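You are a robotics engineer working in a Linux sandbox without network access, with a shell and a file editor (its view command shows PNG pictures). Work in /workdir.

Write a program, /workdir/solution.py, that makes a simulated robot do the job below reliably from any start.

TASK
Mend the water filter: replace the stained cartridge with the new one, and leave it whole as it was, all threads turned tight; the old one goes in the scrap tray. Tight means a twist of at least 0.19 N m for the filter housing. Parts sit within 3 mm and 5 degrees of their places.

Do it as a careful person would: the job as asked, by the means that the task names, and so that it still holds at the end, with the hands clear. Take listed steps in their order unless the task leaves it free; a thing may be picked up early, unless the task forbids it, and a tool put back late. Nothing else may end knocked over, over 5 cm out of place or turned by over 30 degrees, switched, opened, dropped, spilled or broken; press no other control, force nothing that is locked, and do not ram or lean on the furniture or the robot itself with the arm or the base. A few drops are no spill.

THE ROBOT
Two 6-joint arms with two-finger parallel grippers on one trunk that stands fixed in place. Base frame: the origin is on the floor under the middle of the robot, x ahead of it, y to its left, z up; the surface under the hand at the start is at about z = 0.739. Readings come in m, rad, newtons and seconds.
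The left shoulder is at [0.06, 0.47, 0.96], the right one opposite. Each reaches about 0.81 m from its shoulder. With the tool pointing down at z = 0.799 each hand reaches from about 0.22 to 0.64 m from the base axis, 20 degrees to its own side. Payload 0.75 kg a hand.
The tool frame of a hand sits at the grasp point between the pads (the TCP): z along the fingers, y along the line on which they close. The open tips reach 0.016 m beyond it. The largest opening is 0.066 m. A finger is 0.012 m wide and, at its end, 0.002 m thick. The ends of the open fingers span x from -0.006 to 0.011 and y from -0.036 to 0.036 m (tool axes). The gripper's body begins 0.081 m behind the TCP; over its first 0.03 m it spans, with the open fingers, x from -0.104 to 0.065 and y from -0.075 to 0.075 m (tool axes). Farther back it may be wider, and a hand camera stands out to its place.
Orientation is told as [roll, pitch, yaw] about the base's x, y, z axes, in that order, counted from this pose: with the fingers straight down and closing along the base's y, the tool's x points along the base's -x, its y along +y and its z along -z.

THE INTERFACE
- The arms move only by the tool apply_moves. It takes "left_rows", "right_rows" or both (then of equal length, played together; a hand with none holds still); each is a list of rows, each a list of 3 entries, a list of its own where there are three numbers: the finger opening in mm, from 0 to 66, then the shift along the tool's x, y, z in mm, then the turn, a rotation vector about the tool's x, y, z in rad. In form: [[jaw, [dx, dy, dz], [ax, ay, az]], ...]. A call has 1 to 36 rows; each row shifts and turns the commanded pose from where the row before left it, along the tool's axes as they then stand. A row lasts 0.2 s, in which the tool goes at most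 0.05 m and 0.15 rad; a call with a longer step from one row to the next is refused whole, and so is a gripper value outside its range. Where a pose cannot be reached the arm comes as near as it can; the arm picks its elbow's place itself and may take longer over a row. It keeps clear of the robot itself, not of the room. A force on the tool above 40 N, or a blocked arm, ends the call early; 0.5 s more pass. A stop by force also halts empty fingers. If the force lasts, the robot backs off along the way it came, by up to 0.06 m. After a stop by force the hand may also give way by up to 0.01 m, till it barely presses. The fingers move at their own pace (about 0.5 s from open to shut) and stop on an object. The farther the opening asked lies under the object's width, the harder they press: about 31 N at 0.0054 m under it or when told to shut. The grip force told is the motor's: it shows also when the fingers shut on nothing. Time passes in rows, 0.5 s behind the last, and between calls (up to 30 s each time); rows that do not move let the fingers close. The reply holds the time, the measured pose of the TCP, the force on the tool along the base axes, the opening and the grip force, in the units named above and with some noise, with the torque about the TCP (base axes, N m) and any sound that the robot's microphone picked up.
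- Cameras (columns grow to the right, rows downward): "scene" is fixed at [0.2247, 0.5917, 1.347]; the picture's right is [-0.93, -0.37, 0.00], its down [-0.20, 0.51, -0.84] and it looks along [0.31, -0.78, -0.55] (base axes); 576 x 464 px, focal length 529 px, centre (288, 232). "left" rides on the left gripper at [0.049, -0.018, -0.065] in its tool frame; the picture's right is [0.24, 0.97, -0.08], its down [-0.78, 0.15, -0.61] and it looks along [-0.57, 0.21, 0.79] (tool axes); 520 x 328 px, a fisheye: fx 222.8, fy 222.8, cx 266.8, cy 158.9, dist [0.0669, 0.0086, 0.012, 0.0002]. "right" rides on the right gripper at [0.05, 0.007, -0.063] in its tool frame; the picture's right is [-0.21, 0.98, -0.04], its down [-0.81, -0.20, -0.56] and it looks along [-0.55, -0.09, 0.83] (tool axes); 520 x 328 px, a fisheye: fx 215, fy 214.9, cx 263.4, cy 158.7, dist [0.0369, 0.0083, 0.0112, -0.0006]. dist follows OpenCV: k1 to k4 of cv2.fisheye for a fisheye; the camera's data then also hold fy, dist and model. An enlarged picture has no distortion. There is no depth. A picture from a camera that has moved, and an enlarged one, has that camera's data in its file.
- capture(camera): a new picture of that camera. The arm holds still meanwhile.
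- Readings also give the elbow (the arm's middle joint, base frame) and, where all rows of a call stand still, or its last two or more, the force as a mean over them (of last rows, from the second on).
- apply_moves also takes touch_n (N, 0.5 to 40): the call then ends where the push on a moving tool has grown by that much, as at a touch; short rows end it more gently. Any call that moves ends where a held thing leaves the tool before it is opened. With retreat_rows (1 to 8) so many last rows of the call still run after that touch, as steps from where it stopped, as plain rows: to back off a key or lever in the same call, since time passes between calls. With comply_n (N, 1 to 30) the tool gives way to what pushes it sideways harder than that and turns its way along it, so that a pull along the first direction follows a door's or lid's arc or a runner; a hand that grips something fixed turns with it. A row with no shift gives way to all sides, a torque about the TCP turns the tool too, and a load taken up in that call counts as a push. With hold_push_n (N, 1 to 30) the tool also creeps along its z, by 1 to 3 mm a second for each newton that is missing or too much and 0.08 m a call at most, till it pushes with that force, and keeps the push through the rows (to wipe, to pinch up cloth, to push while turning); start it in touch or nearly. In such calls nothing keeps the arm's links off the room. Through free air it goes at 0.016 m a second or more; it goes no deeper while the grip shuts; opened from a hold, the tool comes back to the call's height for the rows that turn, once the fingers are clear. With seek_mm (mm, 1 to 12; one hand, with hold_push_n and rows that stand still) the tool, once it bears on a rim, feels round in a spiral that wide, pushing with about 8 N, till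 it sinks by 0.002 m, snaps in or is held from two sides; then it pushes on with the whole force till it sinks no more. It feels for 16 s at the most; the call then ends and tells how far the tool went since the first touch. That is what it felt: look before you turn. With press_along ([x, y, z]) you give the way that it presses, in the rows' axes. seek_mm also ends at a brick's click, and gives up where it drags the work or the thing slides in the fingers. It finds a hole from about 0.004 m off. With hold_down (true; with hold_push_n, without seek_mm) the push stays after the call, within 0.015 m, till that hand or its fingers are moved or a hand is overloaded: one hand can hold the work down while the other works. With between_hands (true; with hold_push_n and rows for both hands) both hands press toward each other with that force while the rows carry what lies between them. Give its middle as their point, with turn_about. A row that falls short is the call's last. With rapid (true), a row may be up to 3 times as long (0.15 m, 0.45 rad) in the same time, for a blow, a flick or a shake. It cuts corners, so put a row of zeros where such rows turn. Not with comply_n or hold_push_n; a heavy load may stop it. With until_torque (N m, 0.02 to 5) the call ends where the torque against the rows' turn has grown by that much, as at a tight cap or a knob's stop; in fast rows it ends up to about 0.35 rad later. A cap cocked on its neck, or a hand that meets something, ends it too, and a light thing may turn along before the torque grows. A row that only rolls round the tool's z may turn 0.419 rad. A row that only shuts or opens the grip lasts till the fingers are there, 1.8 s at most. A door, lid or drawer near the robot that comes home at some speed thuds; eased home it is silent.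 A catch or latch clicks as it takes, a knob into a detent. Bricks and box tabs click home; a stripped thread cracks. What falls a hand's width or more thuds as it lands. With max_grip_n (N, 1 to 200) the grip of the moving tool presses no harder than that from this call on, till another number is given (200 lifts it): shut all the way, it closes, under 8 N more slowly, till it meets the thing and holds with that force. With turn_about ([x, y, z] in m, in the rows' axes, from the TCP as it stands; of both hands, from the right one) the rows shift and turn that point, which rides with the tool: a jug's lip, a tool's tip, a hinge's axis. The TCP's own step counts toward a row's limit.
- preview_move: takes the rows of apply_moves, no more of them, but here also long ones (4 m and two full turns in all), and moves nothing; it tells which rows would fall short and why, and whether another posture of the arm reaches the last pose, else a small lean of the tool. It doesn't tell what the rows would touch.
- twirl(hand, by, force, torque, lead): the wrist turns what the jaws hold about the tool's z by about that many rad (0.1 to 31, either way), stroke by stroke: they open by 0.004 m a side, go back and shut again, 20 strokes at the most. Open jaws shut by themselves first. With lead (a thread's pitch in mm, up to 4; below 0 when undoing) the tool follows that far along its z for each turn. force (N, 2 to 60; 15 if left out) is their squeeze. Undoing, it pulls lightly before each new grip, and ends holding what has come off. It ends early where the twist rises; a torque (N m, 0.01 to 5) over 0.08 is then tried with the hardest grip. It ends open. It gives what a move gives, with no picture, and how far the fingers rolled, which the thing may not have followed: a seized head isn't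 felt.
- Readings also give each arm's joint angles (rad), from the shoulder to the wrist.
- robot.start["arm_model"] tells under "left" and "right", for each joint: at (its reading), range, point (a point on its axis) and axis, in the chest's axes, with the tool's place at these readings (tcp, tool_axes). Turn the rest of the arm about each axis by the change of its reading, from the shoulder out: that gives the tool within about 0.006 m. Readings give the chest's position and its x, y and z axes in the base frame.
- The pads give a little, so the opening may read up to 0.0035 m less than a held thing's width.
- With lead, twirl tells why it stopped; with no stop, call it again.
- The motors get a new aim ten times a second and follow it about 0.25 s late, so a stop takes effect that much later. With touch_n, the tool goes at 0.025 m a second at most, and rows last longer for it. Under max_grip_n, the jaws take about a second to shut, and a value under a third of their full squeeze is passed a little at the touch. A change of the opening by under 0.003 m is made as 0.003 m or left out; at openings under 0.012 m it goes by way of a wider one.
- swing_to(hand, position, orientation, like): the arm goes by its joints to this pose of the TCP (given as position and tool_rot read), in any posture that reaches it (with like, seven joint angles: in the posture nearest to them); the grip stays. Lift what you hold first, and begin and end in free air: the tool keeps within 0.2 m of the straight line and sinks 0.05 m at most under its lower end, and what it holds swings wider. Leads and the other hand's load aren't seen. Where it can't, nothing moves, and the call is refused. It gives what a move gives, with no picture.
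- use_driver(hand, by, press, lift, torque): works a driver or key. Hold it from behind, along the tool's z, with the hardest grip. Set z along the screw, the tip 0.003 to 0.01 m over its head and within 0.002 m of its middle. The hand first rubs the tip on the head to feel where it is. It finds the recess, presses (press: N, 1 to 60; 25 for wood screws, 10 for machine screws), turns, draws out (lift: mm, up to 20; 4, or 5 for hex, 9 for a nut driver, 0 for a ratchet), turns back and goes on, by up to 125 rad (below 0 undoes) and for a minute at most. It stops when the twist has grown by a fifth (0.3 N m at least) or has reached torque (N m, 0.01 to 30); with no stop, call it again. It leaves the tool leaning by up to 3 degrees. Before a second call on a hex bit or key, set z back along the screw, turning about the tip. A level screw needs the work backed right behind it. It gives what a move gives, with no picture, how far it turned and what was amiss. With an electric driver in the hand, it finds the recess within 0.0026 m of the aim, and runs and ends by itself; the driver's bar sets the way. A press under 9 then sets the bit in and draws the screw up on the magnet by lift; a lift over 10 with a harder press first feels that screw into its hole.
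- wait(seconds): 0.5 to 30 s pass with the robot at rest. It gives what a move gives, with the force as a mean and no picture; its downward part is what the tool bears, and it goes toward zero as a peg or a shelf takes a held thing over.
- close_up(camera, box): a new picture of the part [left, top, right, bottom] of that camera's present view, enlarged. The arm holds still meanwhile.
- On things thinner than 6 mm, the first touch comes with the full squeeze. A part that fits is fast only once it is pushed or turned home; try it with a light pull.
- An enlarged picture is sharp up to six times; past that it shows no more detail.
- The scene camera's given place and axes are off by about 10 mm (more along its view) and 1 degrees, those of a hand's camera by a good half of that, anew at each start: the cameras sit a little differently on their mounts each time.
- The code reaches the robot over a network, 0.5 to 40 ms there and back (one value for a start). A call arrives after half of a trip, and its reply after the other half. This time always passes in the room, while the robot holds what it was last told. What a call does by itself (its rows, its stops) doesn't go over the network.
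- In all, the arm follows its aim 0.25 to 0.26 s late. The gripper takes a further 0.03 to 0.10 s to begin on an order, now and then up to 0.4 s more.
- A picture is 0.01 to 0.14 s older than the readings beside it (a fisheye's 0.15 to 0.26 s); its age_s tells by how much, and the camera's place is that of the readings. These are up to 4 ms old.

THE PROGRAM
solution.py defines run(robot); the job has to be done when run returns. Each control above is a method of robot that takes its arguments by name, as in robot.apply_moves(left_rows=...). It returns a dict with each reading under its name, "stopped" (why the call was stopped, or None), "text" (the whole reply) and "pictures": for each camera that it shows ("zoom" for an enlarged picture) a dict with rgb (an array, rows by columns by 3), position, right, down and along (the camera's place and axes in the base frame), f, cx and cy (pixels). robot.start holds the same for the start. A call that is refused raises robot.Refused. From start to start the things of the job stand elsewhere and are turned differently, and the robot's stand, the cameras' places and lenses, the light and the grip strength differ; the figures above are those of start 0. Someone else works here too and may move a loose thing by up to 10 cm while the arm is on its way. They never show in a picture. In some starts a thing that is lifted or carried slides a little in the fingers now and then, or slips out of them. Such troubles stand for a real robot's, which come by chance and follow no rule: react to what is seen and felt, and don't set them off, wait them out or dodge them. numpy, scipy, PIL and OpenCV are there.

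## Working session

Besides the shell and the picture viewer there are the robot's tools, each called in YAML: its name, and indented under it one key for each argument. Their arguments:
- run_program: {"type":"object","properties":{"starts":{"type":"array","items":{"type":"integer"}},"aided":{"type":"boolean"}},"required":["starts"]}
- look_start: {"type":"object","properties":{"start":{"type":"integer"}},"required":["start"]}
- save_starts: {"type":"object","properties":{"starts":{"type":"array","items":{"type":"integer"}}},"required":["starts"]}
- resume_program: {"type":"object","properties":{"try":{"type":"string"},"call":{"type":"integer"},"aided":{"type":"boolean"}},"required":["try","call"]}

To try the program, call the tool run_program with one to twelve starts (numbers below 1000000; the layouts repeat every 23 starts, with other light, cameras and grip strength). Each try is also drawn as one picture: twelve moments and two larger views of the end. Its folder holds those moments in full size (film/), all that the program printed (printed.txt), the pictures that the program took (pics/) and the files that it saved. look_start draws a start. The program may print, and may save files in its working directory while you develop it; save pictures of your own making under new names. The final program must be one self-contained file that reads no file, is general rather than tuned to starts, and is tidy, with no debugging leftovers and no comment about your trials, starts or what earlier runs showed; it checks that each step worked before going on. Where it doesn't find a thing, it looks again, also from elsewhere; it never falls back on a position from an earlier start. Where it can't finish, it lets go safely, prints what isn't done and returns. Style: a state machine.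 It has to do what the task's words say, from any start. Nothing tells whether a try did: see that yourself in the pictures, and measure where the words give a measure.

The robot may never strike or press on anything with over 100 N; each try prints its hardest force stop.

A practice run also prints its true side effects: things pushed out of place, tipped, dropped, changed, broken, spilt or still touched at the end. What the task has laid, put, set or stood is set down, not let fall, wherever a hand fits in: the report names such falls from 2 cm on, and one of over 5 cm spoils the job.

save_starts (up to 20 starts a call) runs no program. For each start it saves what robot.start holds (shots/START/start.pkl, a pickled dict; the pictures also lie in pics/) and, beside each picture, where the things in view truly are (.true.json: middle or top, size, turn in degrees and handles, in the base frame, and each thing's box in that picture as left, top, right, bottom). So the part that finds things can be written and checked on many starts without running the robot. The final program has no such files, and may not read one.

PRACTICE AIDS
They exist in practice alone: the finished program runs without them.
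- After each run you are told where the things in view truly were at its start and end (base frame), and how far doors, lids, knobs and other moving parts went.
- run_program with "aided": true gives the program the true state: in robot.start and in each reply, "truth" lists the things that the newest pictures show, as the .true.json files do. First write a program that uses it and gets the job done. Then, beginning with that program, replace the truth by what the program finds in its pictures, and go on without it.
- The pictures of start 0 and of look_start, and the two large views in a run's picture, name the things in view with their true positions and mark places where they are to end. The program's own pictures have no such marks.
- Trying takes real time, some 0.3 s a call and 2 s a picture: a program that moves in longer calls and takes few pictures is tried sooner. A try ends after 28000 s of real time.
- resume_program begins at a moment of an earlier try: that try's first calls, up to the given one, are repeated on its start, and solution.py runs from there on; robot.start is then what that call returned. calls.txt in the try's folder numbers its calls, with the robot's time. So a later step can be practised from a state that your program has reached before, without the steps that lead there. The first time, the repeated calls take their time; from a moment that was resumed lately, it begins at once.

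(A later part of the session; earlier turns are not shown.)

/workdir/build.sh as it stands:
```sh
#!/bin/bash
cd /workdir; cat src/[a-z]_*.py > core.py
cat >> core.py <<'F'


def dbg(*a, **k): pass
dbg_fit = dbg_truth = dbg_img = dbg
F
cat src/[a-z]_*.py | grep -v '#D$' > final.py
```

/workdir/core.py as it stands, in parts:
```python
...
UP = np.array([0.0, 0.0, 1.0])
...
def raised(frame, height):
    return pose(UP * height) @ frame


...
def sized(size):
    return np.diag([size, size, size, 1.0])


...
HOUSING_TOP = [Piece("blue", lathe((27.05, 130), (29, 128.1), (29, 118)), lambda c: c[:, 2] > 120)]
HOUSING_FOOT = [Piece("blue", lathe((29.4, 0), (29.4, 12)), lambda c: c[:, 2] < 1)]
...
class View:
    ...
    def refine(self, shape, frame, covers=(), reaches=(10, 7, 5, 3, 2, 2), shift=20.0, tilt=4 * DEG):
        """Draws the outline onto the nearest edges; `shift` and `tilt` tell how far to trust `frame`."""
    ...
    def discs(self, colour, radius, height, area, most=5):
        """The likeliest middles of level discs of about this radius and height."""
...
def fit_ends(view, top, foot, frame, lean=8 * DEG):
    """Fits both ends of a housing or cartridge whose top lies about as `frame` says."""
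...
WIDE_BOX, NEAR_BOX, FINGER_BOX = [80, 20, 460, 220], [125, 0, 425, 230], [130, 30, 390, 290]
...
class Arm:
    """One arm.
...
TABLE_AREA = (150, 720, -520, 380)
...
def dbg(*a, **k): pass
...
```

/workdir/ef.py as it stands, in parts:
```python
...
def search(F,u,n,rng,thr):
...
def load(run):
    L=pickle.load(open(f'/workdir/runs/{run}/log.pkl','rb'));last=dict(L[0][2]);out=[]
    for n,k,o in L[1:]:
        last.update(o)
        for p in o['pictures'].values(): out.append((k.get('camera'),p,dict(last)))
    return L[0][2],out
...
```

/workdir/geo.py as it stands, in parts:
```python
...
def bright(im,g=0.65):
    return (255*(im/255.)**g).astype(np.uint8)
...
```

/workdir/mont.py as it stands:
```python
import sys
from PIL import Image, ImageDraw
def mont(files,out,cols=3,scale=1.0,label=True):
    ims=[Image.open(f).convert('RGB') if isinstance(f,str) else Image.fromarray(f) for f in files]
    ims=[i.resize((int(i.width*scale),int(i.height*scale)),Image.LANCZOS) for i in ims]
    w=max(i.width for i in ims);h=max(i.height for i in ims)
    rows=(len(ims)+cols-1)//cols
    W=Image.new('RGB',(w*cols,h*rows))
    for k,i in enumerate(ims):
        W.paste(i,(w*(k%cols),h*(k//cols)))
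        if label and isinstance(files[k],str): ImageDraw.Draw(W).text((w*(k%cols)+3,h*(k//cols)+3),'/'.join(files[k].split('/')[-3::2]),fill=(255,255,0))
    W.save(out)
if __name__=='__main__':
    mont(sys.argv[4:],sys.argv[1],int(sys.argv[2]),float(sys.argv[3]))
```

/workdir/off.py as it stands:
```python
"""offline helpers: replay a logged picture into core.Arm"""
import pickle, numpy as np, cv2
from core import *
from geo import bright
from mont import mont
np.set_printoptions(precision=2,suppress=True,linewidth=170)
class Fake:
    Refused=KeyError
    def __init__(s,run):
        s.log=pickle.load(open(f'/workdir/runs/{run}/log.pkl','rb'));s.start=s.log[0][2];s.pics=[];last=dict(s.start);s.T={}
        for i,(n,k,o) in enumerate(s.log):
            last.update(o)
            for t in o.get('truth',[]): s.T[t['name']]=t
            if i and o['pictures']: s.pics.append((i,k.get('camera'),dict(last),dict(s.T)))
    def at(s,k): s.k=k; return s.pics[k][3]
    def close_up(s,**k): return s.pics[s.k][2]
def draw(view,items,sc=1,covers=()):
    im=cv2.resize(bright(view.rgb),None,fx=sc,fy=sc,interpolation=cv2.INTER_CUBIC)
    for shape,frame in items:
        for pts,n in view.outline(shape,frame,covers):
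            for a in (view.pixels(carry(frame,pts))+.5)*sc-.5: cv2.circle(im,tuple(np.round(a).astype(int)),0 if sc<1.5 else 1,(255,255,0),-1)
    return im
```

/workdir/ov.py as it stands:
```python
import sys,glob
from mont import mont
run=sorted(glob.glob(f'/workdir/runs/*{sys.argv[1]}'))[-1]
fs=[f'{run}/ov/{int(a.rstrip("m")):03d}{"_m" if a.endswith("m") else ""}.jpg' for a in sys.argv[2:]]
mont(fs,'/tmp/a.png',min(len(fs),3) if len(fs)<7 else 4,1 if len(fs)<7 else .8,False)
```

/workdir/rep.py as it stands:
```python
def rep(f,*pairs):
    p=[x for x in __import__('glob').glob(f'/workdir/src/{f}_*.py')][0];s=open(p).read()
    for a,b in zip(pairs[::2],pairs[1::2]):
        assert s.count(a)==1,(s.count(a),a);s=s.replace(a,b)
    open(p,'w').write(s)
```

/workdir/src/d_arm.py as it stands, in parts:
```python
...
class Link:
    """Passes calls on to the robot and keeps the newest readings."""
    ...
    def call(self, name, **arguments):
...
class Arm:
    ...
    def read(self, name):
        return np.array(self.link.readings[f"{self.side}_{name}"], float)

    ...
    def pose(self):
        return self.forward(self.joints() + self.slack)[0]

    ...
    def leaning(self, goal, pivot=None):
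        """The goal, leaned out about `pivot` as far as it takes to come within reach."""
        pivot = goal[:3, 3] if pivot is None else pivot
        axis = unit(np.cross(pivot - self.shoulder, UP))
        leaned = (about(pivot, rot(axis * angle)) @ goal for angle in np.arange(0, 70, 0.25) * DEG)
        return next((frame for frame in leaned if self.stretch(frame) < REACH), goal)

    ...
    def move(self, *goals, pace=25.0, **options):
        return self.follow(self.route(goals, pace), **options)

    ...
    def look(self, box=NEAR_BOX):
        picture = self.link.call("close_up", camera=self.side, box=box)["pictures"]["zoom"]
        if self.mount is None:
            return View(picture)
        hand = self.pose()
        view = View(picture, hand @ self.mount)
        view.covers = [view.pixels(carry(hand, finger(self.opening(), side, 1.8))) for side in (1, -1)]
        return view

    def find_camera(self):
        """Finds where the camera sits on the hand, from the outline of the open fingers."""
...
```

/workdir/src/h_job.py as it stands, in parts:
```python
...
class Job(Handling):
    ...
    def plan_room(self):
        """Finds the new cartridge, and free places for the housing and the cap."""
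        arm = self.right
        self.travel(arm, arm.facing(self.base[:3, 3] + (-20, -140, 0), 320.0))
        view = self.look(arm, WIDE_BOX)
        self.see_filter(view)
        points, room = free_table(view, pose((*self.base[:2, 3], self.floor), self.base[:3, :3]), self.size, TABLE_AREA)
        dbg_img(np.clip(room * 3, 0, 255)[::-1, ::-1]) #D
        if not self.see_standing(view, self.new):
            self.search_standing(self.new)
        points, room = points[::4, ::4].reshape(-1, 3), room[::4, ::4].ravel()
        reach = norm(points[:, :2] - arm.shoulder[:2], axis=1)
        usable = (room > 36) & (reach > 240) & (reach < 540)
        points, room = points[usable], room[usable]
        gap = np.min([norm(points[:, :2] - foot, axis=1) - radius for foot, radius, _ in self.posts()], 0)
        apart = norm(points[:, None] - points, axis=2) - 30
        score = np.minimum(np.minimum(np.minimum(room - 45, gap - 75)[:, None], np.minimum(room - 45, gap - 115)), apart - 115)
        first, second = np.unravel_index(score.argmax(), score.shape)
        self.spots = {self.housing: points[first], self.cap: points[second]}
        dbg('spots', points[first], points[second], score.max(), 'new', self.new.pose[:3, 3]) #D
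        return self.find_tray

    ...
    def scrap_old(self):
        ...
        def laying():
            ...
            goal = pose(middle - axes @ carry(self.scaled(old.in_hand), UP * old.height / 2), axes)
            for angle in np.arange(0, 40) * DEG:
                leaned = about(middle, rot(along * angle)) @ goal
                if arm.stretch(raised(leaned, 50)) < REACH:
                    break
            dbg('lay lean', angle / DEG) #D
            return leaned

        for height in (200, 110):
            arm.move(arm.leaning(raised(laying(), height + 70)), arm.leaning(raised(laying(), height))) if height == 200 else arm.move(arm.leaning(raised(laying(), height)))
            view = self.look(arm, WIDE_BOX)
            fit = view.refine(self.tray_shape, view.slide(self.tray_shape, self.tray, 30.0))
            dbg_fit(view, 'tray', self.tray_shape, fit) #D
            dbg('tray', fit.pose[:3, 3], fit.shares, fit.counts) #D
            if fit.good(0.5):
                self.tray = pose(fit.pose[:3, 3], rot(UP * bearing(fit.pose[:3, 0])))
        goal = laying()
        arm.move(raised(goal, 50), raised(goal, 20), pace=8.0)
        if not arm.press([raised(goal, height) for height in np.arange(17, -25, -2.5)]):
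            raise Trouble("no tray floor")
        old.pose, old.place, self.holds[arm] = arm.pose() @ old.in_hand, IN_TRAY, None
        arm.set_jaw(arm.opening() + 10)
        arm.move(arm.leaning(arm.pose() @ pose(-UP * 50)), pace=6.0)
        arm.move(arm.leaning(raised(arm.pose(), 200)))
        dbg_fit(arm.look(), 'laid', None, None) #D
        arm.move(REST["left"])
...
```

```bash
cd /workdir && sed -n '/== park_housing/,$p' runs/014_start46/dbg.txt | grep -v 'pic.*filter \[0. *\(1\.\|0.9\)'
```

```text
== park_housing 108.8
    pic 24 held housing [1.  0.7] [51 30] 
    pic 25 held housing [0.9  0.66] [52 29] 
0.0/-0.5 1.0/0.1 0.9/-0.1 0.9/0.6 3.1/4.3 5.0/7.0     pic 26 top housingTrue [1.] [62] 
   true filter housing [0.468, -0.409, 0.804] -38.0 0 [0.739, 0.869]
   true centring cap [0.457, -0.143, 0.882] -104.0 0 [0.871, 0.894]

== park_cap 123.5
  grasp miss [ 161.69 -213.56   11.13] [ 0.78 -2.75 28.16]
    pic 27 top centring capTrue [0.   0.78] [ 0 81] 
  grasp miss [ -0.43  -1.67 -24.  ] [ 0.84 -0.64 -3.08]
    pic 28 top centring capTrue [0.   0.85] [ 0 93] 
  grasp miss [-1.47 -2.15 -1.17] [ 0.53 -0.   -0.03]
    pic 29 top centring capTrue [0.   0.86] [ 0 92] 
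  grasp miss [0.84 0.2  1.41] [-0.04 -0.01 -0.12]
  down [ 0.07  0.4  -1.8 ] [0.6 0.  2.1]
    pic 30 held centring cap [0.   0.74] [ 0 78] 
    pic 31 held centring cap [0. 1.] [ 0 76] 
-0.1/2.2 -0.8/2.1 -1.0/1.2 1.3/13.1     pic 32 top centring capTrue [0.   0.89] [ 0 80] 
   true stained cartridge [0.458, -0.142, 0.826] -104.0 1 [0.772, 0.879]
   true centring cap [0.369, -0.278, 0.75] -117.0 0 [0.739, 0.762]

== pull_old 150.3
  grasp miss [156.75 -55.27 108.91] [0.31 0.57 4.93]
    pic 33 top stained cartridgeTrue [1.] [37] 
  grasp miss [  8.64  -4.16 -23.71] [-0.04  0.09 -2.01]
    pic 34 top stained cartridgeTrue [1.] [52] 
  grasp miss [-8.35  4.65 -0.64] [-0.02 -0.36 -0.67]
    pic 35 top stained cartridgeTrue [0.98] [47] 
  grasp miss [ 0.14 -1.62  0.3 ] [ 0.19  0.42 -0.18]
    pic 36 top stained cartridgeTrue [0.96] [48] 
  grasp miss [-0.24  3.02 -1.23] [-0.24 -0.33  0.28]
    pic 37 top stained cartridgeTrue [1.] [47] 
  grasp miss [-0.04 -1.58  1.25] [0.42 0.28 0.06]
    pic 38 top stained cartridgeTrue [1.] [48] 
  grasp miss [ 0.33 -1.71 -1.71] [-0.22 -0.1   0.04]
    pic 39 top stained cartridgeTrue [0.98] [47] 
  grasp miss [ 0.03 -0.65  1.73] [ 0.1  -0.1  -0.05]
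  down [-1.25 -0.2  -1.63] [0.1 0.9 2.1]
   true stained cartridge [0.456, -0.143, 0.858] -105.0 4 [0.803, 0.913]
   true water filter [0.48, -0.087, 0.835] -105.0 0 [0.739, 0.93]

== hand_over 179.2
    pic 40 held stained cartridge [1.   0.67] [34 21] 
left at [-1.15 -2.07  2.96] [0.64 0.33 1.16 0.42 1.49 1.96] [ 0.88  0.33  1.55  1.09  0.48 -1.36]
    pic 41 handover [0.99] [155] 
[-14.95   5.14  -1.64] [0.99]
left at [ 0.54 -1.3   1.76] [0.68 0.32 1.24 0.39 1.41 2.07] [ 0.88  0.33  1.55  1.09  0.48 -1.36]
    pic 42 handover [0.99] [180] 
[-0.9   4.99 -0.49] [0.99]
left at [ 0.43  0.54 -2.86] [0.72 0.33 1.34 0.39 1.29 2.04] [ 0.88  0.33  1.55  1.09  0.48 -1.36]
    pic 43 handover [0.96] [269] 
[-0.35  0.11  0.07] [0.96]
   true stained cartridge [0.379, 0.081, 1.009] -37.0 65 [0.961, 1.056]

== scrap_old 200.9
lay lean 4.0
lay lean 4.0
    pic 44 tray [0.] [0] 
tray [574.48 146.23 733.16] [0.] [0]
lay lean 4.0
    pic 45 tray [0.84] [139] 
tray [561.98 141.39 735.59] [0.84] [139]
lay lean 2.0
0.8/1.1 -1.6/-1.1 -2.4/0.7 -0.2/2.7 2.0/2.8 4.3/11.4     pic 46 laid NONE
   true stained cartridge [0.57, 0.147, 0.763] -1.0 90 [0.735, 0.79]

== fit_new 225.7
  grasp miss [ 195.03  117.08 -206.6 ] [ -1.19  -6.14 -13.42]
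    pic 47 top new cartridgeTrue [1.] [40] 
  grasp miss [  4.05   2.32 -22.67] [-0.37  0.18  8.95]
    pic 48 top new cartridgeTrue [1.] [54] 
  grasp miss [-7.47 -3.9   4.54] [0.25 0.05 0.23]
    pic 49 top new cartridgeTrue [1.] [47] 
  grasp miss [1.44 0.56 1.38] [-0.32 -0.04  0.29]
    pic 50 top new cartridgeTrue [1.] [47] 
  grasp miss [-0.81  0.35 -2.36] [ 0.31 -0.08 -0.09]
  down [-0.58  0.36  0.35] [1.  0.4 1.4]
    pic 51 held new cartridge [1.   0.87] [34 23] 
  !! call 156 247.0 ['stopped in row 5 (right hand): the held thing left the tool; the commanded pose is now the measured one']
Traceback (most recent call last):
  File "/workdir/devrun.py", line 37, in go
    try: (body or core.run)(rb)
         ~~~~~~~~~~~~~~~~~~^^^^
  File "/workdir/core.py", line 1188, in run
    Job(robot).run()
    ~~~~~~~~~~~~~~^^
  File "/workdir/core.py", line 1183, in run
    state = state()
  File "/workdir/core.py", line 1127, in fit_new
    self.insert(self.new, 2.5)
    ~~~~~~~~~~~^^^^^^^^^^^^^^^
  File "/workdir/core.py", line 938, in insert
    self.travel(arm, self.over_filter(part, part.entry + 30))
    ~~~~~~~~~~~^^^^^^^^^^^^^^^^^^^^^^^^^^^^^^^^^^^^^^^^^^^^^^
  File "/workdir/core.py", line 806, in travel
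    arm.move(*(over if norm(path[-1] - path[0]) > 25 else []), goal)
    ~~~~~~~~^^^^^^^^^^^^^^^^^^^^^^^^^^^^^^^^^^^^^^^^^^^^^^^^^^^^^^^^
  File "/workdir/core.py", line 553, in move
    return self.follow(self.route(goals, pace), **options)
           ~~~~~~~~~~~^^^^^^^^^^^^^^^^^^^^^^^^^^^^^^^^^^^^
  File "/workdir/core.py", line 539, in follow
    return self.play([[self.jaw, step[:3, 3].tolist(), rotvec(step[:3, :3]).tolist()] for step in steps],
           ~~~~~~~~~^^^^^^^^^^^^^^^^^^^^^^^^^^^^^^^^^^^^^^^^^^^^^^^^^^^^^^^^^^^^^^^^^^^^^^^^^^^^^^^^^^^^^
  File "/workdir/core.py", line 549, in play
    raise Trouble(f"the {self.side} arm was stopped: {reply['stopped']}")
core.Trouble: the right arm was stopped: stopped in row 5 (right hand): the held thing left the tool; the commanded pose is now the measured one

   true new cartridge [0.598, -0.26, 0.759] -52.0 90 [0.732, 0.787]
```

```bash
cd /workdir && python ov.py 014_start46 33 34 41 43 44 45 46 51; python - <<'E'
import pickle,numpy as np
L=pickle.load(open('runs/014_start46/log.pkl','rb'))
for n,k,o in L[-4:]:
    print(n,{a:(np.round([r[1] for r in b],1).tolist() if 'rows' in a else b) for a,b in k.items()});print('\n'.join(l for l in o['text'].split('\n') if not l.startswith(('left','chest'))));print([t for t in o['truth'] if 'new' in t['name']])
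E
```

```text
apply_moves {'right_rows': [[0, 0, 0], [0, 0, 0]], 'max_grip_n': 22}
t: 243.4
right_position: [0.5384, -0.3078, 0.8347]
right_tool_rot: [0.01, -0.028, 0.316]
right_force: [-1.3, 0.7, 1.2]
right_mean force: [-0.68, -0.28, 1.24]
right_torque: [0.03, -0.03, 0.0]
right_opening: 0.0389
right_grip_force: 19.4
right_joint angles: [0.323, 0.649, 0.0, 1.367, 0.012, 1.1, 0.002]
right_elbow: [0.277, -0.3972, 1.163]
right joints allow a turn about the tool's z of: [2.967, -2.967]
[{'name': 'new cartridge', 'centre': [0.537, -0.31, 0.793], 'size': [0.04, 0.039, 0.107], 'yaw': -6.0, 'tilt': 0, 'foot_top_z': [0.739, 0.846]}]
apply_moves {'right_rows': [[-4.7, 0.2, -17.0], [-0.1, 0.1, -5.0], [-0.1, 0.1, -5.0], [-0.1, 0.1, -5.0], [-0.1, 0.1, -5.0]]}
t: 244.9
right_position: [0.5372, -0.3079, 0.8517]
right_tool_rot: [0.01, -0.003, 0.316]
right_force: [1.0, 0.0, -2.4]
right_torque: [0.02, -0.07, -0.01]
right_opening: 0.0389
right_grip_force: 19.7
right_joint angles: [0.323, 0.635, 0.0, 1.328, 0.01, 1.175, 0.002]
right_elbow: [0.2741, -0.398, 1.1661]
right joints allow a turn about the tool's z of: [2.967, -2.967]
[{'name': 'new cartridge', 'centre': [0.535, -0.311, 0.81], 'size': [0.04, 0.039, 0.107], 'yaw': -6.0, 'tilt': 1, 'foot_top_z': [0.756, 0.864]}]
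close_up {'camera': 'right', 'box': [125, 0, 425, 230]}
1.23 times; it has an f, cx and cy of its own
[{'name': 'new cartridge', 'centre': [0.535, -0.311, 0.81], 'size': [0.04, 0.039, 0.107], 'yaw': -6.0, 'tilt': 1, 'foot_top_z': [0.756, 0.864]}]
apply_moves {'right_rows': [[0.1, 0.3, -19.4], [0.1, 0.3, -19.4], [0.1, 0.3, -19.4], [4.4, 24.5, 2.7], [1.5, 23.5, -0.3], [0.3, 23.6, -0.3], [-3.6, 23.6, -1.4], [-0.1, 23.4, 7.1], [-3.3, 23.3, -0.2], [-4.6, 23.0, -0.2], [-5.8, 22.6, -0.2]]}
t: 247.0
right_position: [0.5238, -0.2814, 0.9128]
right_tool_rot: [0.012, -0.021, 0.379]
right_force: [2.1, 0.1, 1.4]
right_torque: [0.0, 0.1, -0.01]
right_opening: 0.0
right_grip_force: 0.1
right_joint angles: [0.38, 0.541, 0.0, 1.278, 0.014, 1.302, -0.003]
right_elbow: [0.2508, -0.3939, 1.186]
right joints allow a turn about the tool's z of: [2.967, -2.967]
stopped in row 5 (right hand): the held thing left the tool; the commanded pose is now the measured one
[{'name': 'new cartridge', 'centre': [0.598, -0.26, 0.759], 'size': [0.04, 0.039, 0.107], 'yaw': -52.0, 'tilt': 90, 'foot_top_z': [0.732, 0.787]}]
```

View /tmp/a.png

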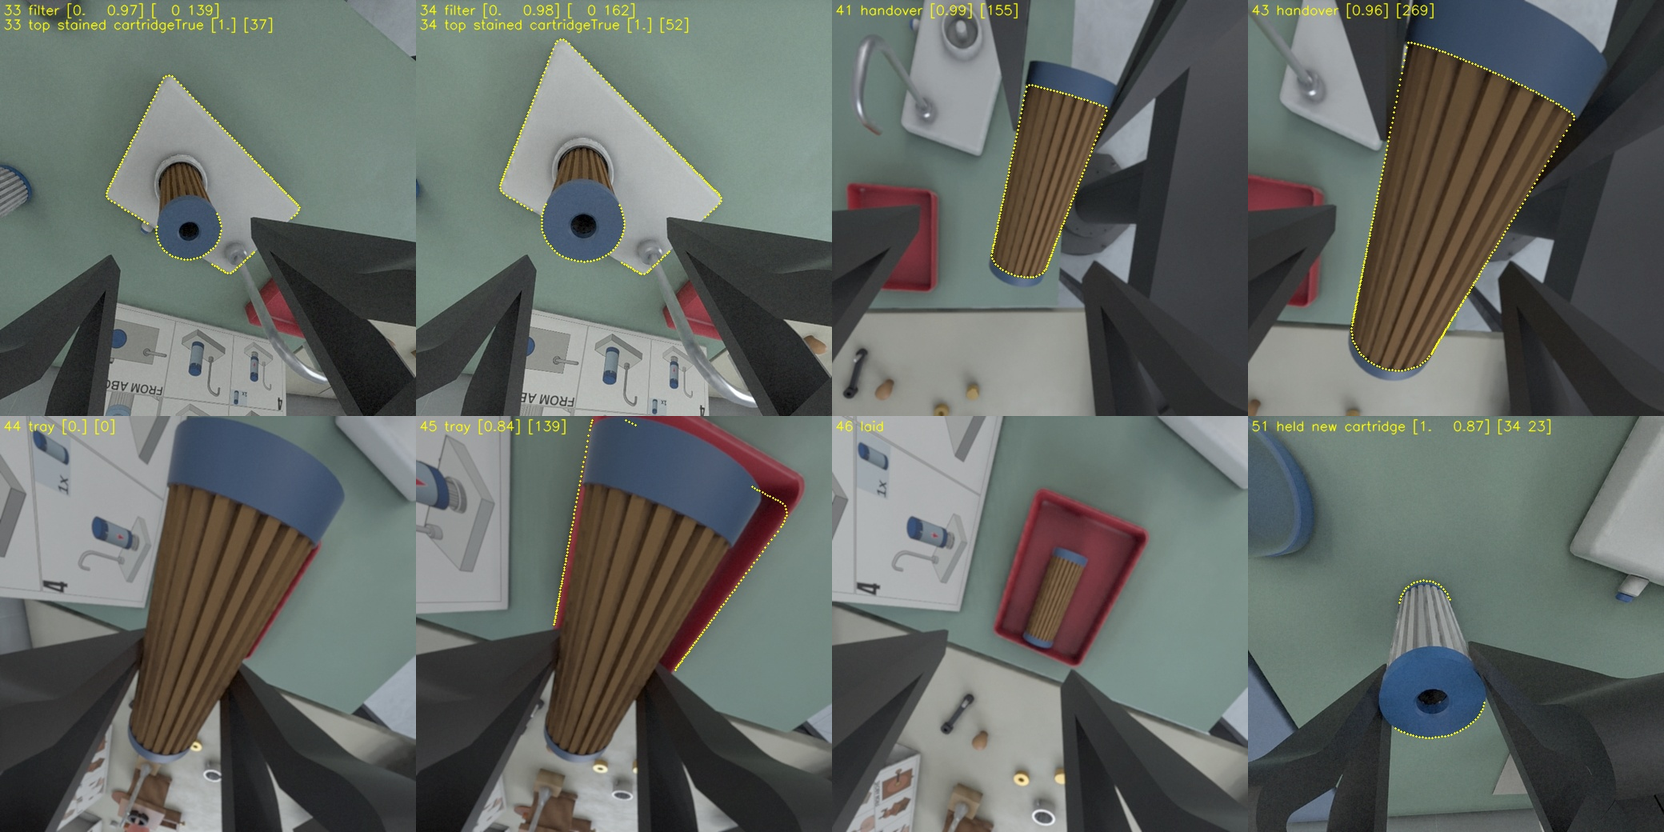

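```bash
cd /workdir && python - <<'E'
from rep import rep
rep('d','''        picture = self.link.call("close_up"''','''        self.link.call("wait", seconds=0.5)
        picture = self.link.call("close_up"''')
s=open('src/h_job.py').read()
i=s.index('        for height in (200, 110):');j=s.index('            view = self.look(arm, WIDE_BOX)\n            fit = view.refine(self.tray_shape')
s=s[:i]+'''        for shift in ((-110, 30, 200),):
            arm.move(arm.leaning(pose(shift) @ laying()))
'''+s[j:]
s=s.replace('arm.move(raised(goal, 50), raised(goal, 20), pace=8.0)','arm.move(arm.leaning(pose((0, 20, 130)) @ goal), raised(goal, 50), raised(goal, 20), pace=12.0)')
open('src/h_job.py','w').write(s)
E
./build.sh
cat > summ.py <<'E'
import sys,glob,re
for d in sorted(glob.glob(f'/workdir/runs/{sys.argv[1]}_*'),key=lambda d:int(d.split('start')[1])):
    L=open(d+'/dbg.txt').read().split('\n');st='';n=int(d.split('start')[1]);print('#',n,'layout',n%23)
    for i,l in enumerate(L):
        if l.startswith('=='): st=l.split()[1]
        if '!!' in l or re.match(r'\S*(Error|Trouble)',l) or (len(sys.argv)>2 and re.search(sys.argv[2],l)): print('  ',st,':',l.strip()[:230].replace('; the commanded pose is now the measured one',''))
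    print('   last',st)
E
```

```text
(no output)
```

run_program:
  starts: [47,48,49,50,51,52]
  aided: true

```text
start 47: the program ran to its end; ended at 533 s after 396 calls; force stops 0; side effects: none; picture: runs/015_start47/film.png
truly, at the start (base frame, m): new cartridge middle [0.459, -0.201, 0.796], turned -101.0 degrees; filter housing middle [0.463, -0.073, 0.842], turned -92.0 degrees; stained cartridge middle [0.463, -0.073, 0.83], turned -92.0 degrees; scrap top [0.447, 0.217, 0.746], turned -90.0 degrees; water filter middle [0.474, -0.012, 0.839], turned -92.0 degrees; scrap tray middle [0.447, 0.217, 0.76], turned -90.0 degrees; sample bag middle [0.568, -0.51, 0.827]
truly, at the end (base frame, m): new cartridge middle [0.463, -0.073, 0.83], turned -89.0 degrees; filter housing middle [0.463, -0.073, 0.842], turned -30.0 degrees; stained cartridge middle [0.438, 0.205, 0.766], turned -1.0 degrees; scrap top [0.447, 0.217, 0.746], turned -90.0 degrees; scrap tray middle [0.447, 0.217, 0.76], turned -90.0 degrees; top nut middle [0.439, 0.468, 0.751], turned -78.0 degrees; water filter middle [0.474, -0.012, 0.839], turned -92.0 degrees; thrust collar middle [0.45, 0.539, 0.747], turned -39.0 degrees

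start 48: the program ran to its end; ended at 8 s after 8 calls; force stops 0; side effects: none; picture: runs/015_start48/film.png
truly, at the start (base frame, m): new cartridge middle [0.56, -0.259, 0.79], turned -85.0 degrees; filter housing middle [0.45, -0.116, 0.835], turned -67.0 degrees; stained cartridge middle [0.45, -0.116, 0.823], turned -67.0 degrees; scrap top [0.432, 0.159, 0.741], turned -95.0 degrees; scrap tray middle [0.432, 0.159, 0.755], turned -95.0 degrees; water filter middle [0.434, -0.058, 0.832], turned -67.0 degrees; sample bag middle [0.561, -0.531, 0.816]; top nut middle [0.378, 0.392, 0.746], turned -107.0 degrees; caddy shelf middle [0.41, -0.625, 0.756], turned -121.0 degrees; leaflet middle [0.747, -0.154, 0.872], turned -87.0 degrees
truly, at the end (base frame, m): new cartridge middle [0.56, -0.259, 0.79], turned -85.0 degrees; filter housing middle [0.45, -0.116, 0.835], turned -67.0 degrees; stained cartridge middle [0.45, -0.116, 0.823], turned -67.0 degrees; scrap top [0.432, 0.159, 0.741], turned -95.0 degrees; water filter middle [0.434, -0.058, 0.832], turned -67.0 degrees; top nut middle [0.378, 0.392, 0.746], turned -107.0 degrees; scrap tray middle [0.432, 0.159, 0.755], turned -95.0 degrees; crank grip middle [0.428, 0.457, 0.756], turned -120.0 degrees; thrust collar middle [0.354, 0.514, 0.742], turned -145.0 degrees; crank middle [0.552, 0.449, 0.752], turned -89.0 degrees
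FAILED AttributeError("'NoneType' object has no attribute 'pose'")

start 49: the program ran to its end; ended at 106 s after 71 calls; force stops 0; side effects: none; picture: runs/015_start49/film.png
truly, at the start (base frame, m): new cartridge middle [0.281, -0.221, 0.786], turned -78.0 degrees; filter housing middle [0.371, -0.132, 0.831], turned -92.0 degrees; stained cartridge middle [0.371, -0.132, 0.819], turned -92.0 degrees; scrap top [0.489, 0.16, 0.737], turned -81.0 degrees; water filter middle [0.381, -0.073, 0.828], turned -92.0 degrees; scrap tray middle [0.489, 0.16, 0.751], turned -81.0 degrees; leaflet middle [0.613, -0.211, 0.858], turned -88.0 degrees; sample bag middle [0.481, -0.574, 0.821]; top nut middle [0.456, 0.4, 0.741], turned -82.0 degrees
truly, at the end (base frame, m): new cartridge middle [0.281, -0.221, 0.786], turned -78.0 degrees; centring cap middle [0.371, -0.132, 0.876], turned -92.0 degrees; filter housing middle [0.371, -0.132, 0.836], turned 1.0 degrees; stained cartridge middle [0.371, -0.132, 0.819], turned -92.0 degrees; scrap top [0.489, 0.16, 0.737], turned -81.0 degrees; water filter middle [0.381, -0.073, 0.828], turned -92.0 degrees; leaflet middle [0.613, -0.211, 0.858], turned -88.0 degrees; scrap tray middle [0.489, 0.16, 0.751], turned -81.0 degrees; top nut middle [0.456, 0.4, 0.741], turned -82.0 degrees; thrust collar middle [0.378, 0.448, 0.738], turned -84.0 degrees; crank grip middle [0.5, 0.492, 0.752], turned -98.0 degrees
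FAILED Trouble('the right arm was stopped: stopped in row 11 (right hand): the held thing left the tool; the commanded pose is now the measured one')

start 50: the program ran to its end; ended at 522 s after 382 calls; force stops 0; side effects: none; picture: runs/015_start50/film.png
truly, at the start (base frame, m): new cartridge middle [0.551, -0.317, 0.797], turned -87.0 degrees; filter housing middle [0.43, -0.136, 0.847], turned -104.0 degrees; stained cartridge middle [0.43, -0.136, 0.833], turned -104.0 degrees; scrap top [0.546, 0.155, 0.742], turned -92.0 degrees; water filter middle [0.455, -0.074, 0.843], turned -104.0 degrees; scrap tray middle [0.546, 0.155, 0.756], turned -92.0 degrees
truly, at the end (base frame, m): new cartridge middle [0.43, -0.136, 0.833], turned -64.0 degrees; filter housing middle [0.43, -0.136, 0.847], turned 26.0 degrees; stained cartridge middle [0.544, 0.162, 0.764], turned -2.0 degrees; scrap top [0.546, 0.155, 0.742], turned -92.0 degrees; water filter middle [0.454, -0.074, 0.843], turned -104.0 degrees; scrap tray middle [0.546, 0.155, 0.756], turned -92.0 degrees; thrust collar middle [0.475, 0.477, 0.743], turned -125.0 degrees; top nut middle [0.539, 0.444, 0.747], turned -51.0 degrees

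start 51: the program ran to its end; ended at 549 s after 405 calls; force stops 0; side effects: none; picture: runs/015_start51/film.png
truly, at the start (base frame, m): new cartridge middle [0.459, -0.221, 0.79], turned 56.0 degrees; centring cap middle [0.382, -0.094, 0.888], turned -102.0 degrees; filter housing middle [0.382, -0.094, 0.839], turned -102.0 degrees; stained cartridge middle [0.382, -0.094, 0.826], turned -102.0 degrees; scrap top [0.443, 0.188, 0.735], turned -79.0 degrees; scrap tray middle [0.443, 0.188, 0.748], turned -79.0 degrees; water filter middle [0.405, -0.033, 0.835], turned -102.0 degrees; leaflet middle [0.666, 0.066, 0.866], turned -93.0 degrees; sample bag middle [0.568, -0.5, 0.818]
truly, at the end (base frame, m): new cartridge middle [0.382, -0.095, 0.826], turned 73.0 degrees; centring cap middle [0.382, -0.095, 0.888], turned -107.0 degrees; filter housing middle [0.382, -0.095, 0.839], turned -53.0 degrees; stained cartridge middle [0.437, 0.18, 0.757], turned 10.0 degrees; scrap top [0.443, 0.188, 0.735], turned -79.0 degrees; scrap tray middle [0.443, 0.188, 0.748], turned -79.0 degrees; water filter middle [0.405, -0.033, 0.835], turned -102.0 degrees; top nut middle [0.324, 0.479, 0.741], turned -67.0 degrees; sample bag middle [0.568, -0.5, 0.818]; thrust collar middle [0.321, 0.538, 0.737], turned -76.0 degrees

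start 52: the program ran to its end; ended at 182 s after 126 calls; force stops 0; side effects: none; picture: runs/015_start52/film.png
truly, at the start (base frame, m): new cartridge middle [0.42, -0.335, 0.789], turned -47.0 degrees; filter housing middle [0.458, -0.097, 0.834], turned -90.0 degrees; stained cartridge middle [0.458, -0.097, 0.822], turned -90.0 degrees; scrap top [0.62, 0.221, 0.74], turned -95.0 degrees; water filter middle [0.466, -0.037, 0.831], turned -90.0 degrees
truly, at the end (base frame, m): new cartridge middle [0.42, -0.335, 0.789], turned -47.0 degrees; centring cap middle [0.335, -0.208, 0.747], turned -90.0 degrees; filter housing middle [0.505, -0.254, 0.801], turned -13.0 degrees; stained cartridge middle [0.457, -0.097, 0.823], turned -90.0 degrees; scrap top [0.62, 0.221, 0.74], turned -95.0 degrees; water filter middle [0.466, -0.037, 0.831], turned -90.0 degrees; leaflet middle [0.7, -0.127, 0.863], turned -76.0 degrees; sample bag middle [0.597, -0.535, 0.817]; crank grip middle [0.526, 0.47, 0.755], turned -114.0 degrees
FAILED Trouble('the centring cap does not stand where it was set down')
```

```bash
cd /workdir && python summ.py 015 lowered
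```

```text
# 47 layout 1
   fit_new : lowered [-2.2  -0.95  1.09] 1.166214112000244
   fit_cap : lowered [-0.8   1.57  0.05] 0.9367890539231296
   fit_housing : lowered [ -2.5   -0.6  102.53] 3.984139241984067
   fit_housing : lowered [ 0.35 -0.36 15.04] 0.7609151873681129
   fit_housing : lowered [ 1.21 -1.2   6.2 ] 1.013609368396782
   screw_on : !! call 350 484.4 ['stopped in row 32 (right hand): the torque grew by the amount asked']
   last tighten
# 48 layout 2
   survey : AttributeError: 'NoneType' object has no attribute 'pose'
   last survey
# 49 layout 3
   unscrew : !! call 71 106.0 ['stopped in row 11 (right hand): the held thing left the tool']
   unscrew : core.Trouble: the right arm was stopped: stopped in row 11 (right hand): the held thing left the tool
   last unscrew
# 50 layout 4
   fit_new : lowered [ 0.19 -0.56  1.24] 1.4444636706912568
   fit_cap : lowered [-2.09  1.46  0.21] 1.384381707913467
   fit_housing : lowered [  1.36   1.12 100.48] 0.3027032116739625
   fit_housing : lowered [-0.37  1.65 26.47] 1.2111734839809674
   fit_housing : lowered [-0.25 -0.15  6.  ] 0.6899226239195104
   screw_on : !! call 333 470.2 ['stopped in row 23 (right hand): the torque grew by the amount asked']
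   last tighten
# 51 layout 5
   fit_new : lowered [ 1.71  0.48 -1.19] 2.2988642730356146
   fit_cap : lowered [-1.25 -0.07 -0.25] 0.7206996133998887
   fit_housing : lowered [ -0.65  -0.96 104.27] 0.43087447217346997
   fit_housing : lowered [-3.91  0.53 21.33] 1.2325767274900332
   fit_housing : lowered [ 0.05 -0.99  5.89] 1.1747779263817377
   screw_on : !! call 347 487.8 ['stopped in row 33 (right hand): the torque grew by the amount asked']
   last tighten
# 52 layout 6
   park_cap : core.Trouble: the centring cap does not stand where it was set down
   last park_cap
```

```bash
cd /workdir && sed -n '/== fit_new/,$p' runs/015_start50/dbg.txt | grep -v 'pic.*filter \[0. *\(1\.\|0.9\)' | grep -v 'grasp miss\|pic.*top.*True'; tail -32 runs/015_start52/dbg.txt | grep pic; python - <<'E'
import pickle,numpy as np
L=pickle.load(open('runs/015_start49/log.pkl','rb'))
for n,k,o in L[-2:]:
    print(o['right_position'],o['right_force'],o['right_opening'],[t for t in o['truth'] if 'housing' in t['name']])
E
```

```text
== fit_new 233.3
  down [ 0.58  0.53 -1.64] [2.2 0.  0.6]
    pic 41 held new cartridge [1.   0.92] [45 24] 
    pic 42 held new cartridge [1.   0.96] [45 23] 
  line up [ 1.21 -2.   33.12] [-0.62 -0.43  0.02] in hand [ -0.6   -1.37 106.89]
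    pic 43 held new cartridge [1.   0.91] [45 23] 
  line up [ 1.53 -1.98 -0.94] [ 0.27 -0.4   0.11] in hand [ -0.62  -1.35 106.89]
    pic 44 held new cartridge [1. 1.] [45 22] 
  line up [ 0.73 -0.31  0.27] [-0.24 -0.08 -0.33] in hand [ -0.61  -1.31 106.78]
1.8/0.9 0.9/2.7 0.9/3.2 2.2/3.7 4.2/4.9 4.4/3.9 4.3/5.9 7.7/12.0 held first [1.   0.04] [45 23]
    pic 45 held new cartridge [1.] [45] 
lowered [ 0.19 -0.56  1.24] 1.4444636706912568
True [-0.17 -0.33  0.67]
   true new cartridge [0.43, -0.136, 0.833] -65.0 0 [0.774, 0.893]

== fit_cap 288.6
  down [0.44 0.23 0.67] [0.3 1.1 1.7]
    pic 50 held centring cap [0. 1.] [  0 100] 
    pic 51 held centring cap [0.   0.77] [ 0 99] 
    pic 51 filter [1. 0. 1.] [  1   0 121] 
  line up [ 3.16 -1.46 27.32] [-0.17 -0.31  0.07] in hand [ 0.35 -0.08 20.08]
    pic 52 held centring cap [0. 1.] [ 0 99] 
    pic 52 filter [0.   0.   0.97] [  0   0 143] 
  line up [-3.63  0.97 -1.39] [-0.12  0.26 -0.15] in hand [ 0.34 -0.11 19.99]
    pic 53 held centring cap [0.   0.88] [ 0 99] 
    pic 53 filter [0.   0.   0.97] [  0   0 142] 
  line up [ 1.38 -0.46  1.11] [ 0.02 -1.03  0.27] in hand [ 0.34 -0.08 20.13]
    pic 54 held centring cap [0. 1.] [ 0 99] 
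    pic 54 filter [0.   0.   0.99] [  0   0 141] 
  line up [-1.85  0.11 -1.96] [-0.28  0.95 -0.14] in hand [ 0.34 -0.12 20.  ]
    pic 55 held centring cap [0. 1.] [  0 100] 
    pic 55 filter [0.   0.   0.97] [  0   0 144] 
  line up [-0.31  1.02 -0.94] [-0.14  0.11 -0.09] in hand [ 0.35 -0.12 20.  ]
3.4/0.5 3.3/1.9 5.5/2.9 5.3/1.9 8.5/5.7 9.7/10.4     pic 56 held centring cap [0. 1.] [ 0 99] 
    pic 56 filter [0.   0.   0.98] [  0   0 159] 
lowered [-2.09  1.46  0.21] 1.384381707913467
True [-1.06  0.4   0.34]
   true new cartridge [0.43, -0.136, 0.834] -64.0 0 [0.774, 0.893]
   true centring cap [0.431, -0.135, 0.897] -111.0 0 [0.884, 0.909]

== fit_housing 340.4
  down [-0.89  0.96 -1.42] [0.8 0.2 2.6]
    pic 60 held housing [0.93 1.  ] [87 21] 
    pic 61 held housing [0.99 1.  ] [87 20] 
    pic 61 filter [0. 0. 0. 1.] [ 0  0  0 84] 
  line up [ 2.11  1.26 32.85] [-0.68 -0.18  0.32] in hand [  0.94  -0.65 134.4 ]
    pic 62 held housing [0.97 0.95] [87 20] 
    pic 62 filter [0. 0. 0. 1.] [ 0  0  0 92] 
  line up [-0.5  -1.92 -6.99] [-0.21  0.25 -0.53] in hand [  0.9   -0.65 134.39]
    pic 63 held housing [0.95 1.  ] [87 20] 
    pic 63 filter [0. 0. 0. 1.] [ 0  0  0 91] 
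  line up [-0.91 -2.28 -2.49] [-0.42  0.14  0.27] in hand [  0.86  -0.69 134.39]
    pic 64 held housing [0.97 1.  ] [87 20] 
    pic 64 filter [0. 0. 0. 1.] [ 0  0  0 91] 
  line up [ 1.12  0.61 -0.28] [-0.01  0.02 -0.09] in hand [  0.8   -0.66 134.41]
    pic 65 held housing [0.95 1.  ] [88 20] 
    pic 65 filter [0. 0. 0. 1.] [ 0  0  0 91] 
  line up [-1.23  0.54 -0.67] [ 0.24 -0.26 -0.12] in hand [  0.77  -0.55 134.41]
    pic 66 held housing [0.97 1.  ] [87 22] 
    pic 66 filter [0. 0. 0. 1.] [ 0  0  0 91] 
  line up [0.53 1.26 0.86] [0.02 0.04 0.08] in hand [  1.03  -0.87 134.36]
0.5/-0.1 0.3/0.2 0.9/0.4 -0.5/0.2 0.5/-0.1 0.4/0.4 -1.1/-1.2     pic 67 held housing [0.92 1.  ] [88 20] 
    pic 67 filter [0. 0. 0. 1.] [ 0  0  0 97] 
lowered [  1.36   1.12 100.48] 0.3027032116739625
1.0/-0.4 0.1/-0.7 -0.9/-1.3 3.1/-0.9 6.0/0.5 6.0/0.0 7.2/-0.4 6.0/0.3     pic 68 held housing [1. 1.] [87 20] 
    pic 68 filter [0. 0. 0. 1.] [  0   0   0 120] 
lowered [-0.37  1.65 26.47] 1.2111734839809674
    pic 69 held housing [1. 1.] [87 20] 
    pic 69 filter [0. 0. 0. 1.] [  0   0   0 120] 
  line up [ 1.62 -0.71  6.87] [ 0.91 -0.8   0.1 ] in hand [  0.78  -0.47 134.35]
    pic 70 held housing [0.94 1.  ] [86 21] 
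    pic 70 filter [0. 0. 0. 1.] [  0   0   0 117] 
  line up [-1.4   0.15  1.3 ] [-0.38 -0.01  0.05] in hand [  1.04  -0.64 134.29]
    pic 71 held housing [0.95 1.  ] [86 21] 
    pic 71 filter [0. 0. 0. 1.] [  0   0   0 121] 
  line up [ 0.42  0.42 -2.24] [-0.55 -0.01  0.09] in hand [  1.05  -0.65 134.27]
-3.3/0.5 -2.1/-0.7 -0.6/-0.1 2.1/7.3     pic 72 held housing [0.95 1.  ] [85 21] 
    pic 72 filter [0. 0. 0. 1.] [  0   0   0 124] 
lowered [-0.25 -0.15  6.  ] 0.6899226239195104
   true new cartridge [0.43, -0.136, 0.833] -64.0 0 [0.774, 0.893]
   true filter housing [0.43, -0.136, 0.853] -18.0 0 [0.781, 0.925]
   true water filter [0.454, -0.074, 0.843] -104.0 0 [0.738, 0.949]
   true centring cap [0.43, -0.136, 0.897] -110.0 0 [0.884, 0.909]

== screw_on 410.3
screw False None 2.840723594942226 [-8.2 -8.5 11.1] [0.08 0.26 0.02]
  down [ 1.08 -0.01 -0.46] [0.5 0.7 2.3]
stroke 0 [-2.25  0.08  6.29] 64.4
   true filter housing [0.43, -0.136, 0.851] -176.0 0 [0.779, 0.923]
   true water filter [0.454, -0.074, 0.843] -104.0 0 [0.738, 0.949]
screw False None 2.841368320084372 [-1.5 -1.6  1.8] [-0.17 -0.56  0.06]
  down [ 1.06 -0.76 -2.49] [0.7 0.2 1.4]
stroke 1 [-2.1   0.04  3.35] 63.4
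   true filter housing [0.43, -0.136, 0.848] -143.0 0 [0.776, 0.921]
   true water filter [0.454, -0.074, 0.843] -104.0 0 [0.738, 0.949]
  !! call 333 470.2 ['stopped in row 23 (right hand): the torque grew by the amount asked; the commanded pose is now the measured one']
screw True stopped in row 23 (right hand): the torque grew by the amount asked; the commanded pose is now the measured one 0.21878478966379045 [-0.4 -0.7  3.5] [ 0.16  0.15 -0.2 ]
   true filter housing [0.43, -0.136, 0.847] 42.0 0 [0.775, 0.919]

== tighten 470.2
  down [-0.99 -0.47 -2.31] [0.9 1.3 0.5]
tighten [-0.43 -1.52  0.54]
   true filter housing [0.43, -0.136, 0.847] 43.0 0 [0.775, 0.919]
   true water filter [0.454, -0.074, 0.843] -104.0 0 [0.738, 0.949]
1.4/3.5 2.9/6.7 4.4/7.7 5.8/9.7 7.2/14.0 8.7/14.4 10.2/15.4 11.6/15.9 12.8/16.6 0.001 [-4.7 -3.9 17.6] [-0.15  0.17  0.15]
0.016 [-4.9 -4.7 16. ] [-0.16  0.18  0.18]
0.036 [-4.6 -4.2 15.7] [-0.12  0.17  0.18]
0.052 [-3.  -2.6 17.6] [-0.25  0.06  0.23]
0.069 [-4.3 -5.1 14.3] [0.   0.   0.23]
0.093 [-2.8 -3.8 13.4] [-0.01  0.07  0.28]
0.107 [-2.8 -2.8 12.9] [0.02 0.03 0.29]
0.13 [-4.2 -5.2 13.8] [ 0.02 -0.02  0.25]
0.143 [-3.2 -4.2 14.9] [0.02 0.   0.28]
0.165 [-4.1 -5.2 13.8] [ 0.08 -0.02  0.3 ]
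0.177 [-0.2 -1.6 16. ] [-0.23  0.07  0.3 ]
0.196 [-2.8 -5.1 13.5] [-0.17 -0.09  0.34]
0.213 [-2.5 -4.3 13.3] [-0.19 -0.04  0.37]
0.231 [-2.  -3.2 13.3] [-0.16 -0.04  0.35]
0.254 [-3.4 -4.8 14.6] [-0.14 -0.07  0.36]
0.27 [-3.7 -5.5 14.4] [-0.13 -0.07  0.38]
0.291 [-3.5 -4.6 14.2] [-0.16 -0.06  0.37]
0.31 [-2.8 -4.6 15.5] [-0.15 -0.01  0.34]
0.333 [-4.1 -5.8 13.9] [-0.11 -0.11  0.39]
True [ 1.29  0.13 -0.57]
   true filter housing [0.43, -0.136, 0.847] 26.0 0 [0.774, 0.919]
    pic 26 filter [0.   0.98] [  0 176] 
    pic 26 top centring capTrue [0.   0.83] [  0 109] 
    pic 27 filter [0.   0.98] [  0 172] 
    pic 27 top centring capTrue [0.   0.77] [  0 116] 
    pic 28 held centring cap [0.   0.76] [  0 102] 
    pic 29 held centring cap [0.   0.99] [  0 102] 
-0.2/0.6 -1.3/0.9 -1.1/3.3 1.0/7.2     pic 30 top centring capFalse [0.   0.73] [  0 100] 
    pic 30 top centring capFalse [0.   0.73] [  0 100] 
    pic 30 top centring capFalse [0.   0.17] [ 0 75] 
    pic 30 top centring capFalse [0.   0.74] [  0 100] 
[0.3698, -0.1276, 0.8895] [-0.6, -0.9, 8.0] 0.058 [{'name': 'filter housing', 'centre': [0.371, -0.132, 0.836], 'size': [0.059, 0.059, 0.13], 'yaw': 1.0, 'tilt': 0, 'foot_top_z': [0.771, 0.901]}]
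[0.3693, -0.1284, 0.9394] [-0.4, -0.6, -0.1] 0.0106 [{'name': 'filter housing', 'centre': [0.371, -0.132, 0.836], 'size': [0.059, 0.059, 0.13], 'yaw': 1.0, 'tilt': 0, 'foot_top_z': [0.771, 0.901]}]
```

```bash
cd /workdir && tail -12 runs/015_start50/calls.txt; cat > solution.py <<'E'
def run(robot):
    for i in range(45):
        r=robot.apply_moves(right_rows=[[0,[0,0,.1],[0,0,.05]]],max_grip_n=200)
        print(r['right_joint angles'][6],r['right_torque'][2],r['right_force'][2],[l for l in r['text'].split('\n') if not l.startswith(('left_','right_','chest','t:','right joints'))] or '',end=' | ')
E
python - <<'E'
from off import *
F=Fake('015_start48');G=Fake('015_start52')
mont([bright(F.pics[2][2]['pictures']['zoom']['rgb']),bright(G.pics[30][2]['pictures']['zoom']['rgb']),'runs/015_start52/ov/030.jpg'],'/tmp/a.png',3,1)
link=Link(F);A=Arm(link,'right')
Fake.wait=lambda s,**k:s.pics[s.k][2]
F.at(0);A.find_camera();F.at(2);v=A.look()
for top in v.discs('blue',30,739+168,TABLE_AREA):
    h=fit_ends(v,HOUSING_TOP,HOUSING_FOOT,pose(top-UP*134)@sized(1.03));print(top,h.shares,h.counts,h.pose[:3,2])
E
```

```text
371 510.5 s apply_moves
372 511.3 s apply_moves
373 512.0 s apply_moves
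374 512.7 s apply_moves
375 513.5 s apply_moves
376 514.2 s apply_moves
377 515.0 s apply_moves
378 515.9 s apply_moves
379 518.0 s apply_moves
380 519.0 s wait
381 519.1 s close_up
382 521.7 s apply_moves
[ 450.95 -117.44  887.16] [1.   0.92] [27 24] [ 0.02 -0.01  1.03]
[ 449.09 -120.37  863.35] [1.   0.92] [27 24] [ 0.02 -0.01  1.03]
[ 398.28 -343.12  897.51] [0.56 0.  ] [27 24] [ 0.11 -0.02  1.02]
[ 773.09 -303.37  863.35] [0.41 0.44] [27 27] [0.19 0.15 1.  ]
[ 428.64 -470.27  875.82] [0.27 0.31] [26 26] [-0.14 -0.13  1.01]
```

resume_program:
  try: "015_start50"
  call: 375
  aided: true

```text
start 50: the program ran to its end; ended at 550 s after 45 calls; force stops 0; side effects: wf housing is still touched; picture: runs/016_start50/film.png
truly, at the start (base frame, m): new cartridge middle [0.551, -0.317, 0.797], turned -87.0 degrees; filter housing middle [0.43, -0.136, 0.847], turned -104.0 degrees; stained cartridge middle [0.43, -0.136, 0.833], turned -104.0 degrees; scrap top [0.546, 0.155, 0.742], turned -92.0 degrees; water filter middle [0.455, -0.074, 0.843], turned -104.0 degrees; scrap tray middle [0.546, 0.155, 0.756], turned -92.0 degrees
truly, at the end (base frame, m): new cartridge middle [0.429, -0.136, 0.833], turned -64.0 degrees; filter housing middle [0.429, -0.136, 0.847], turned 25.0 degrees; stained cartridge middle [0.544, 0.162, 0.764], turned -2.0 degrees; scrap top [0.546, 0.155, 0.742], turned -92.0 degrees; water filter middle [0.454, -0.075, 0.843], turned -104.0 degrees; leaflet middle [0.779, -0.044, 0.866], turned -97.0 degrees; scrap tray middle [0.546, 0.155, 0.756], turned -92.0 degrees; thrust collar middle [0.475, 0.477, 0.743], turned -125.0 degrees; top nut middle [0.539, 0.444, 0.747], turned -51.0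 degrees; sample bag middle [0.554, -0.589, 0.817]
0.342 0.35 13.8  | 0.391 0.41 12.7  | 0.443 0.37 12.3  | 0.51 0.25 9.4  | 0.552 0.3 10.4  | 0.553 0.63 11.7  | 0.579 0.95 7.7  | 0.628 1.03 8.5  | 0.672 1.02 7.8  | 0.71 1.12 5.7  | 0.808 0.66 6.2  | 0.853 0.65 11.3  | 0.892 0.77 11.3  | 0.911 1.08 7.6  | 1.047 0.36 5.9  | 1.079 0.52 9.2  | 1.117 0.6 9.9  | 1.203 0.23 8.5  | 1.272 0.22 4.0  | 1.319 0.22 6.0  | 1.389 -0.01 7.5  | 1.463 -0.28 5.8  | 1.48 0.05 4.4  | 1.531 -0.04 0.8 ['stopped in row 1 (right hand): the held thing left the tool; the commanded pose is now the measured one'] | 1.571 -0.01 0.9  | 1.628 0.0 0.5  | 1.667 0.02 0.9  | 1.726 -0.01 1.1  | 1.766 0.09 1.0  | 1.819 0.1 -0.5  | 1.866 0.07 -0.8  | 1.922 0.07 0.1  | 1.965 0.1 0.7  | 2.012 0.09 1.3  | 2.065 0.09 1.5  | 2.117 0.07 1.1  | 2.168 0.07 1.3  | 2.213 0.08 1.9  | 2.265 0.08 3.0  | 2.318 0.04 2.3  | 2.368 0.04 3.7  | 2.414 0.05 3.0  | 2.471 0.0 0.1  | 2.517 0.01 0.5  | 2.574 0.01 0.4  |
```

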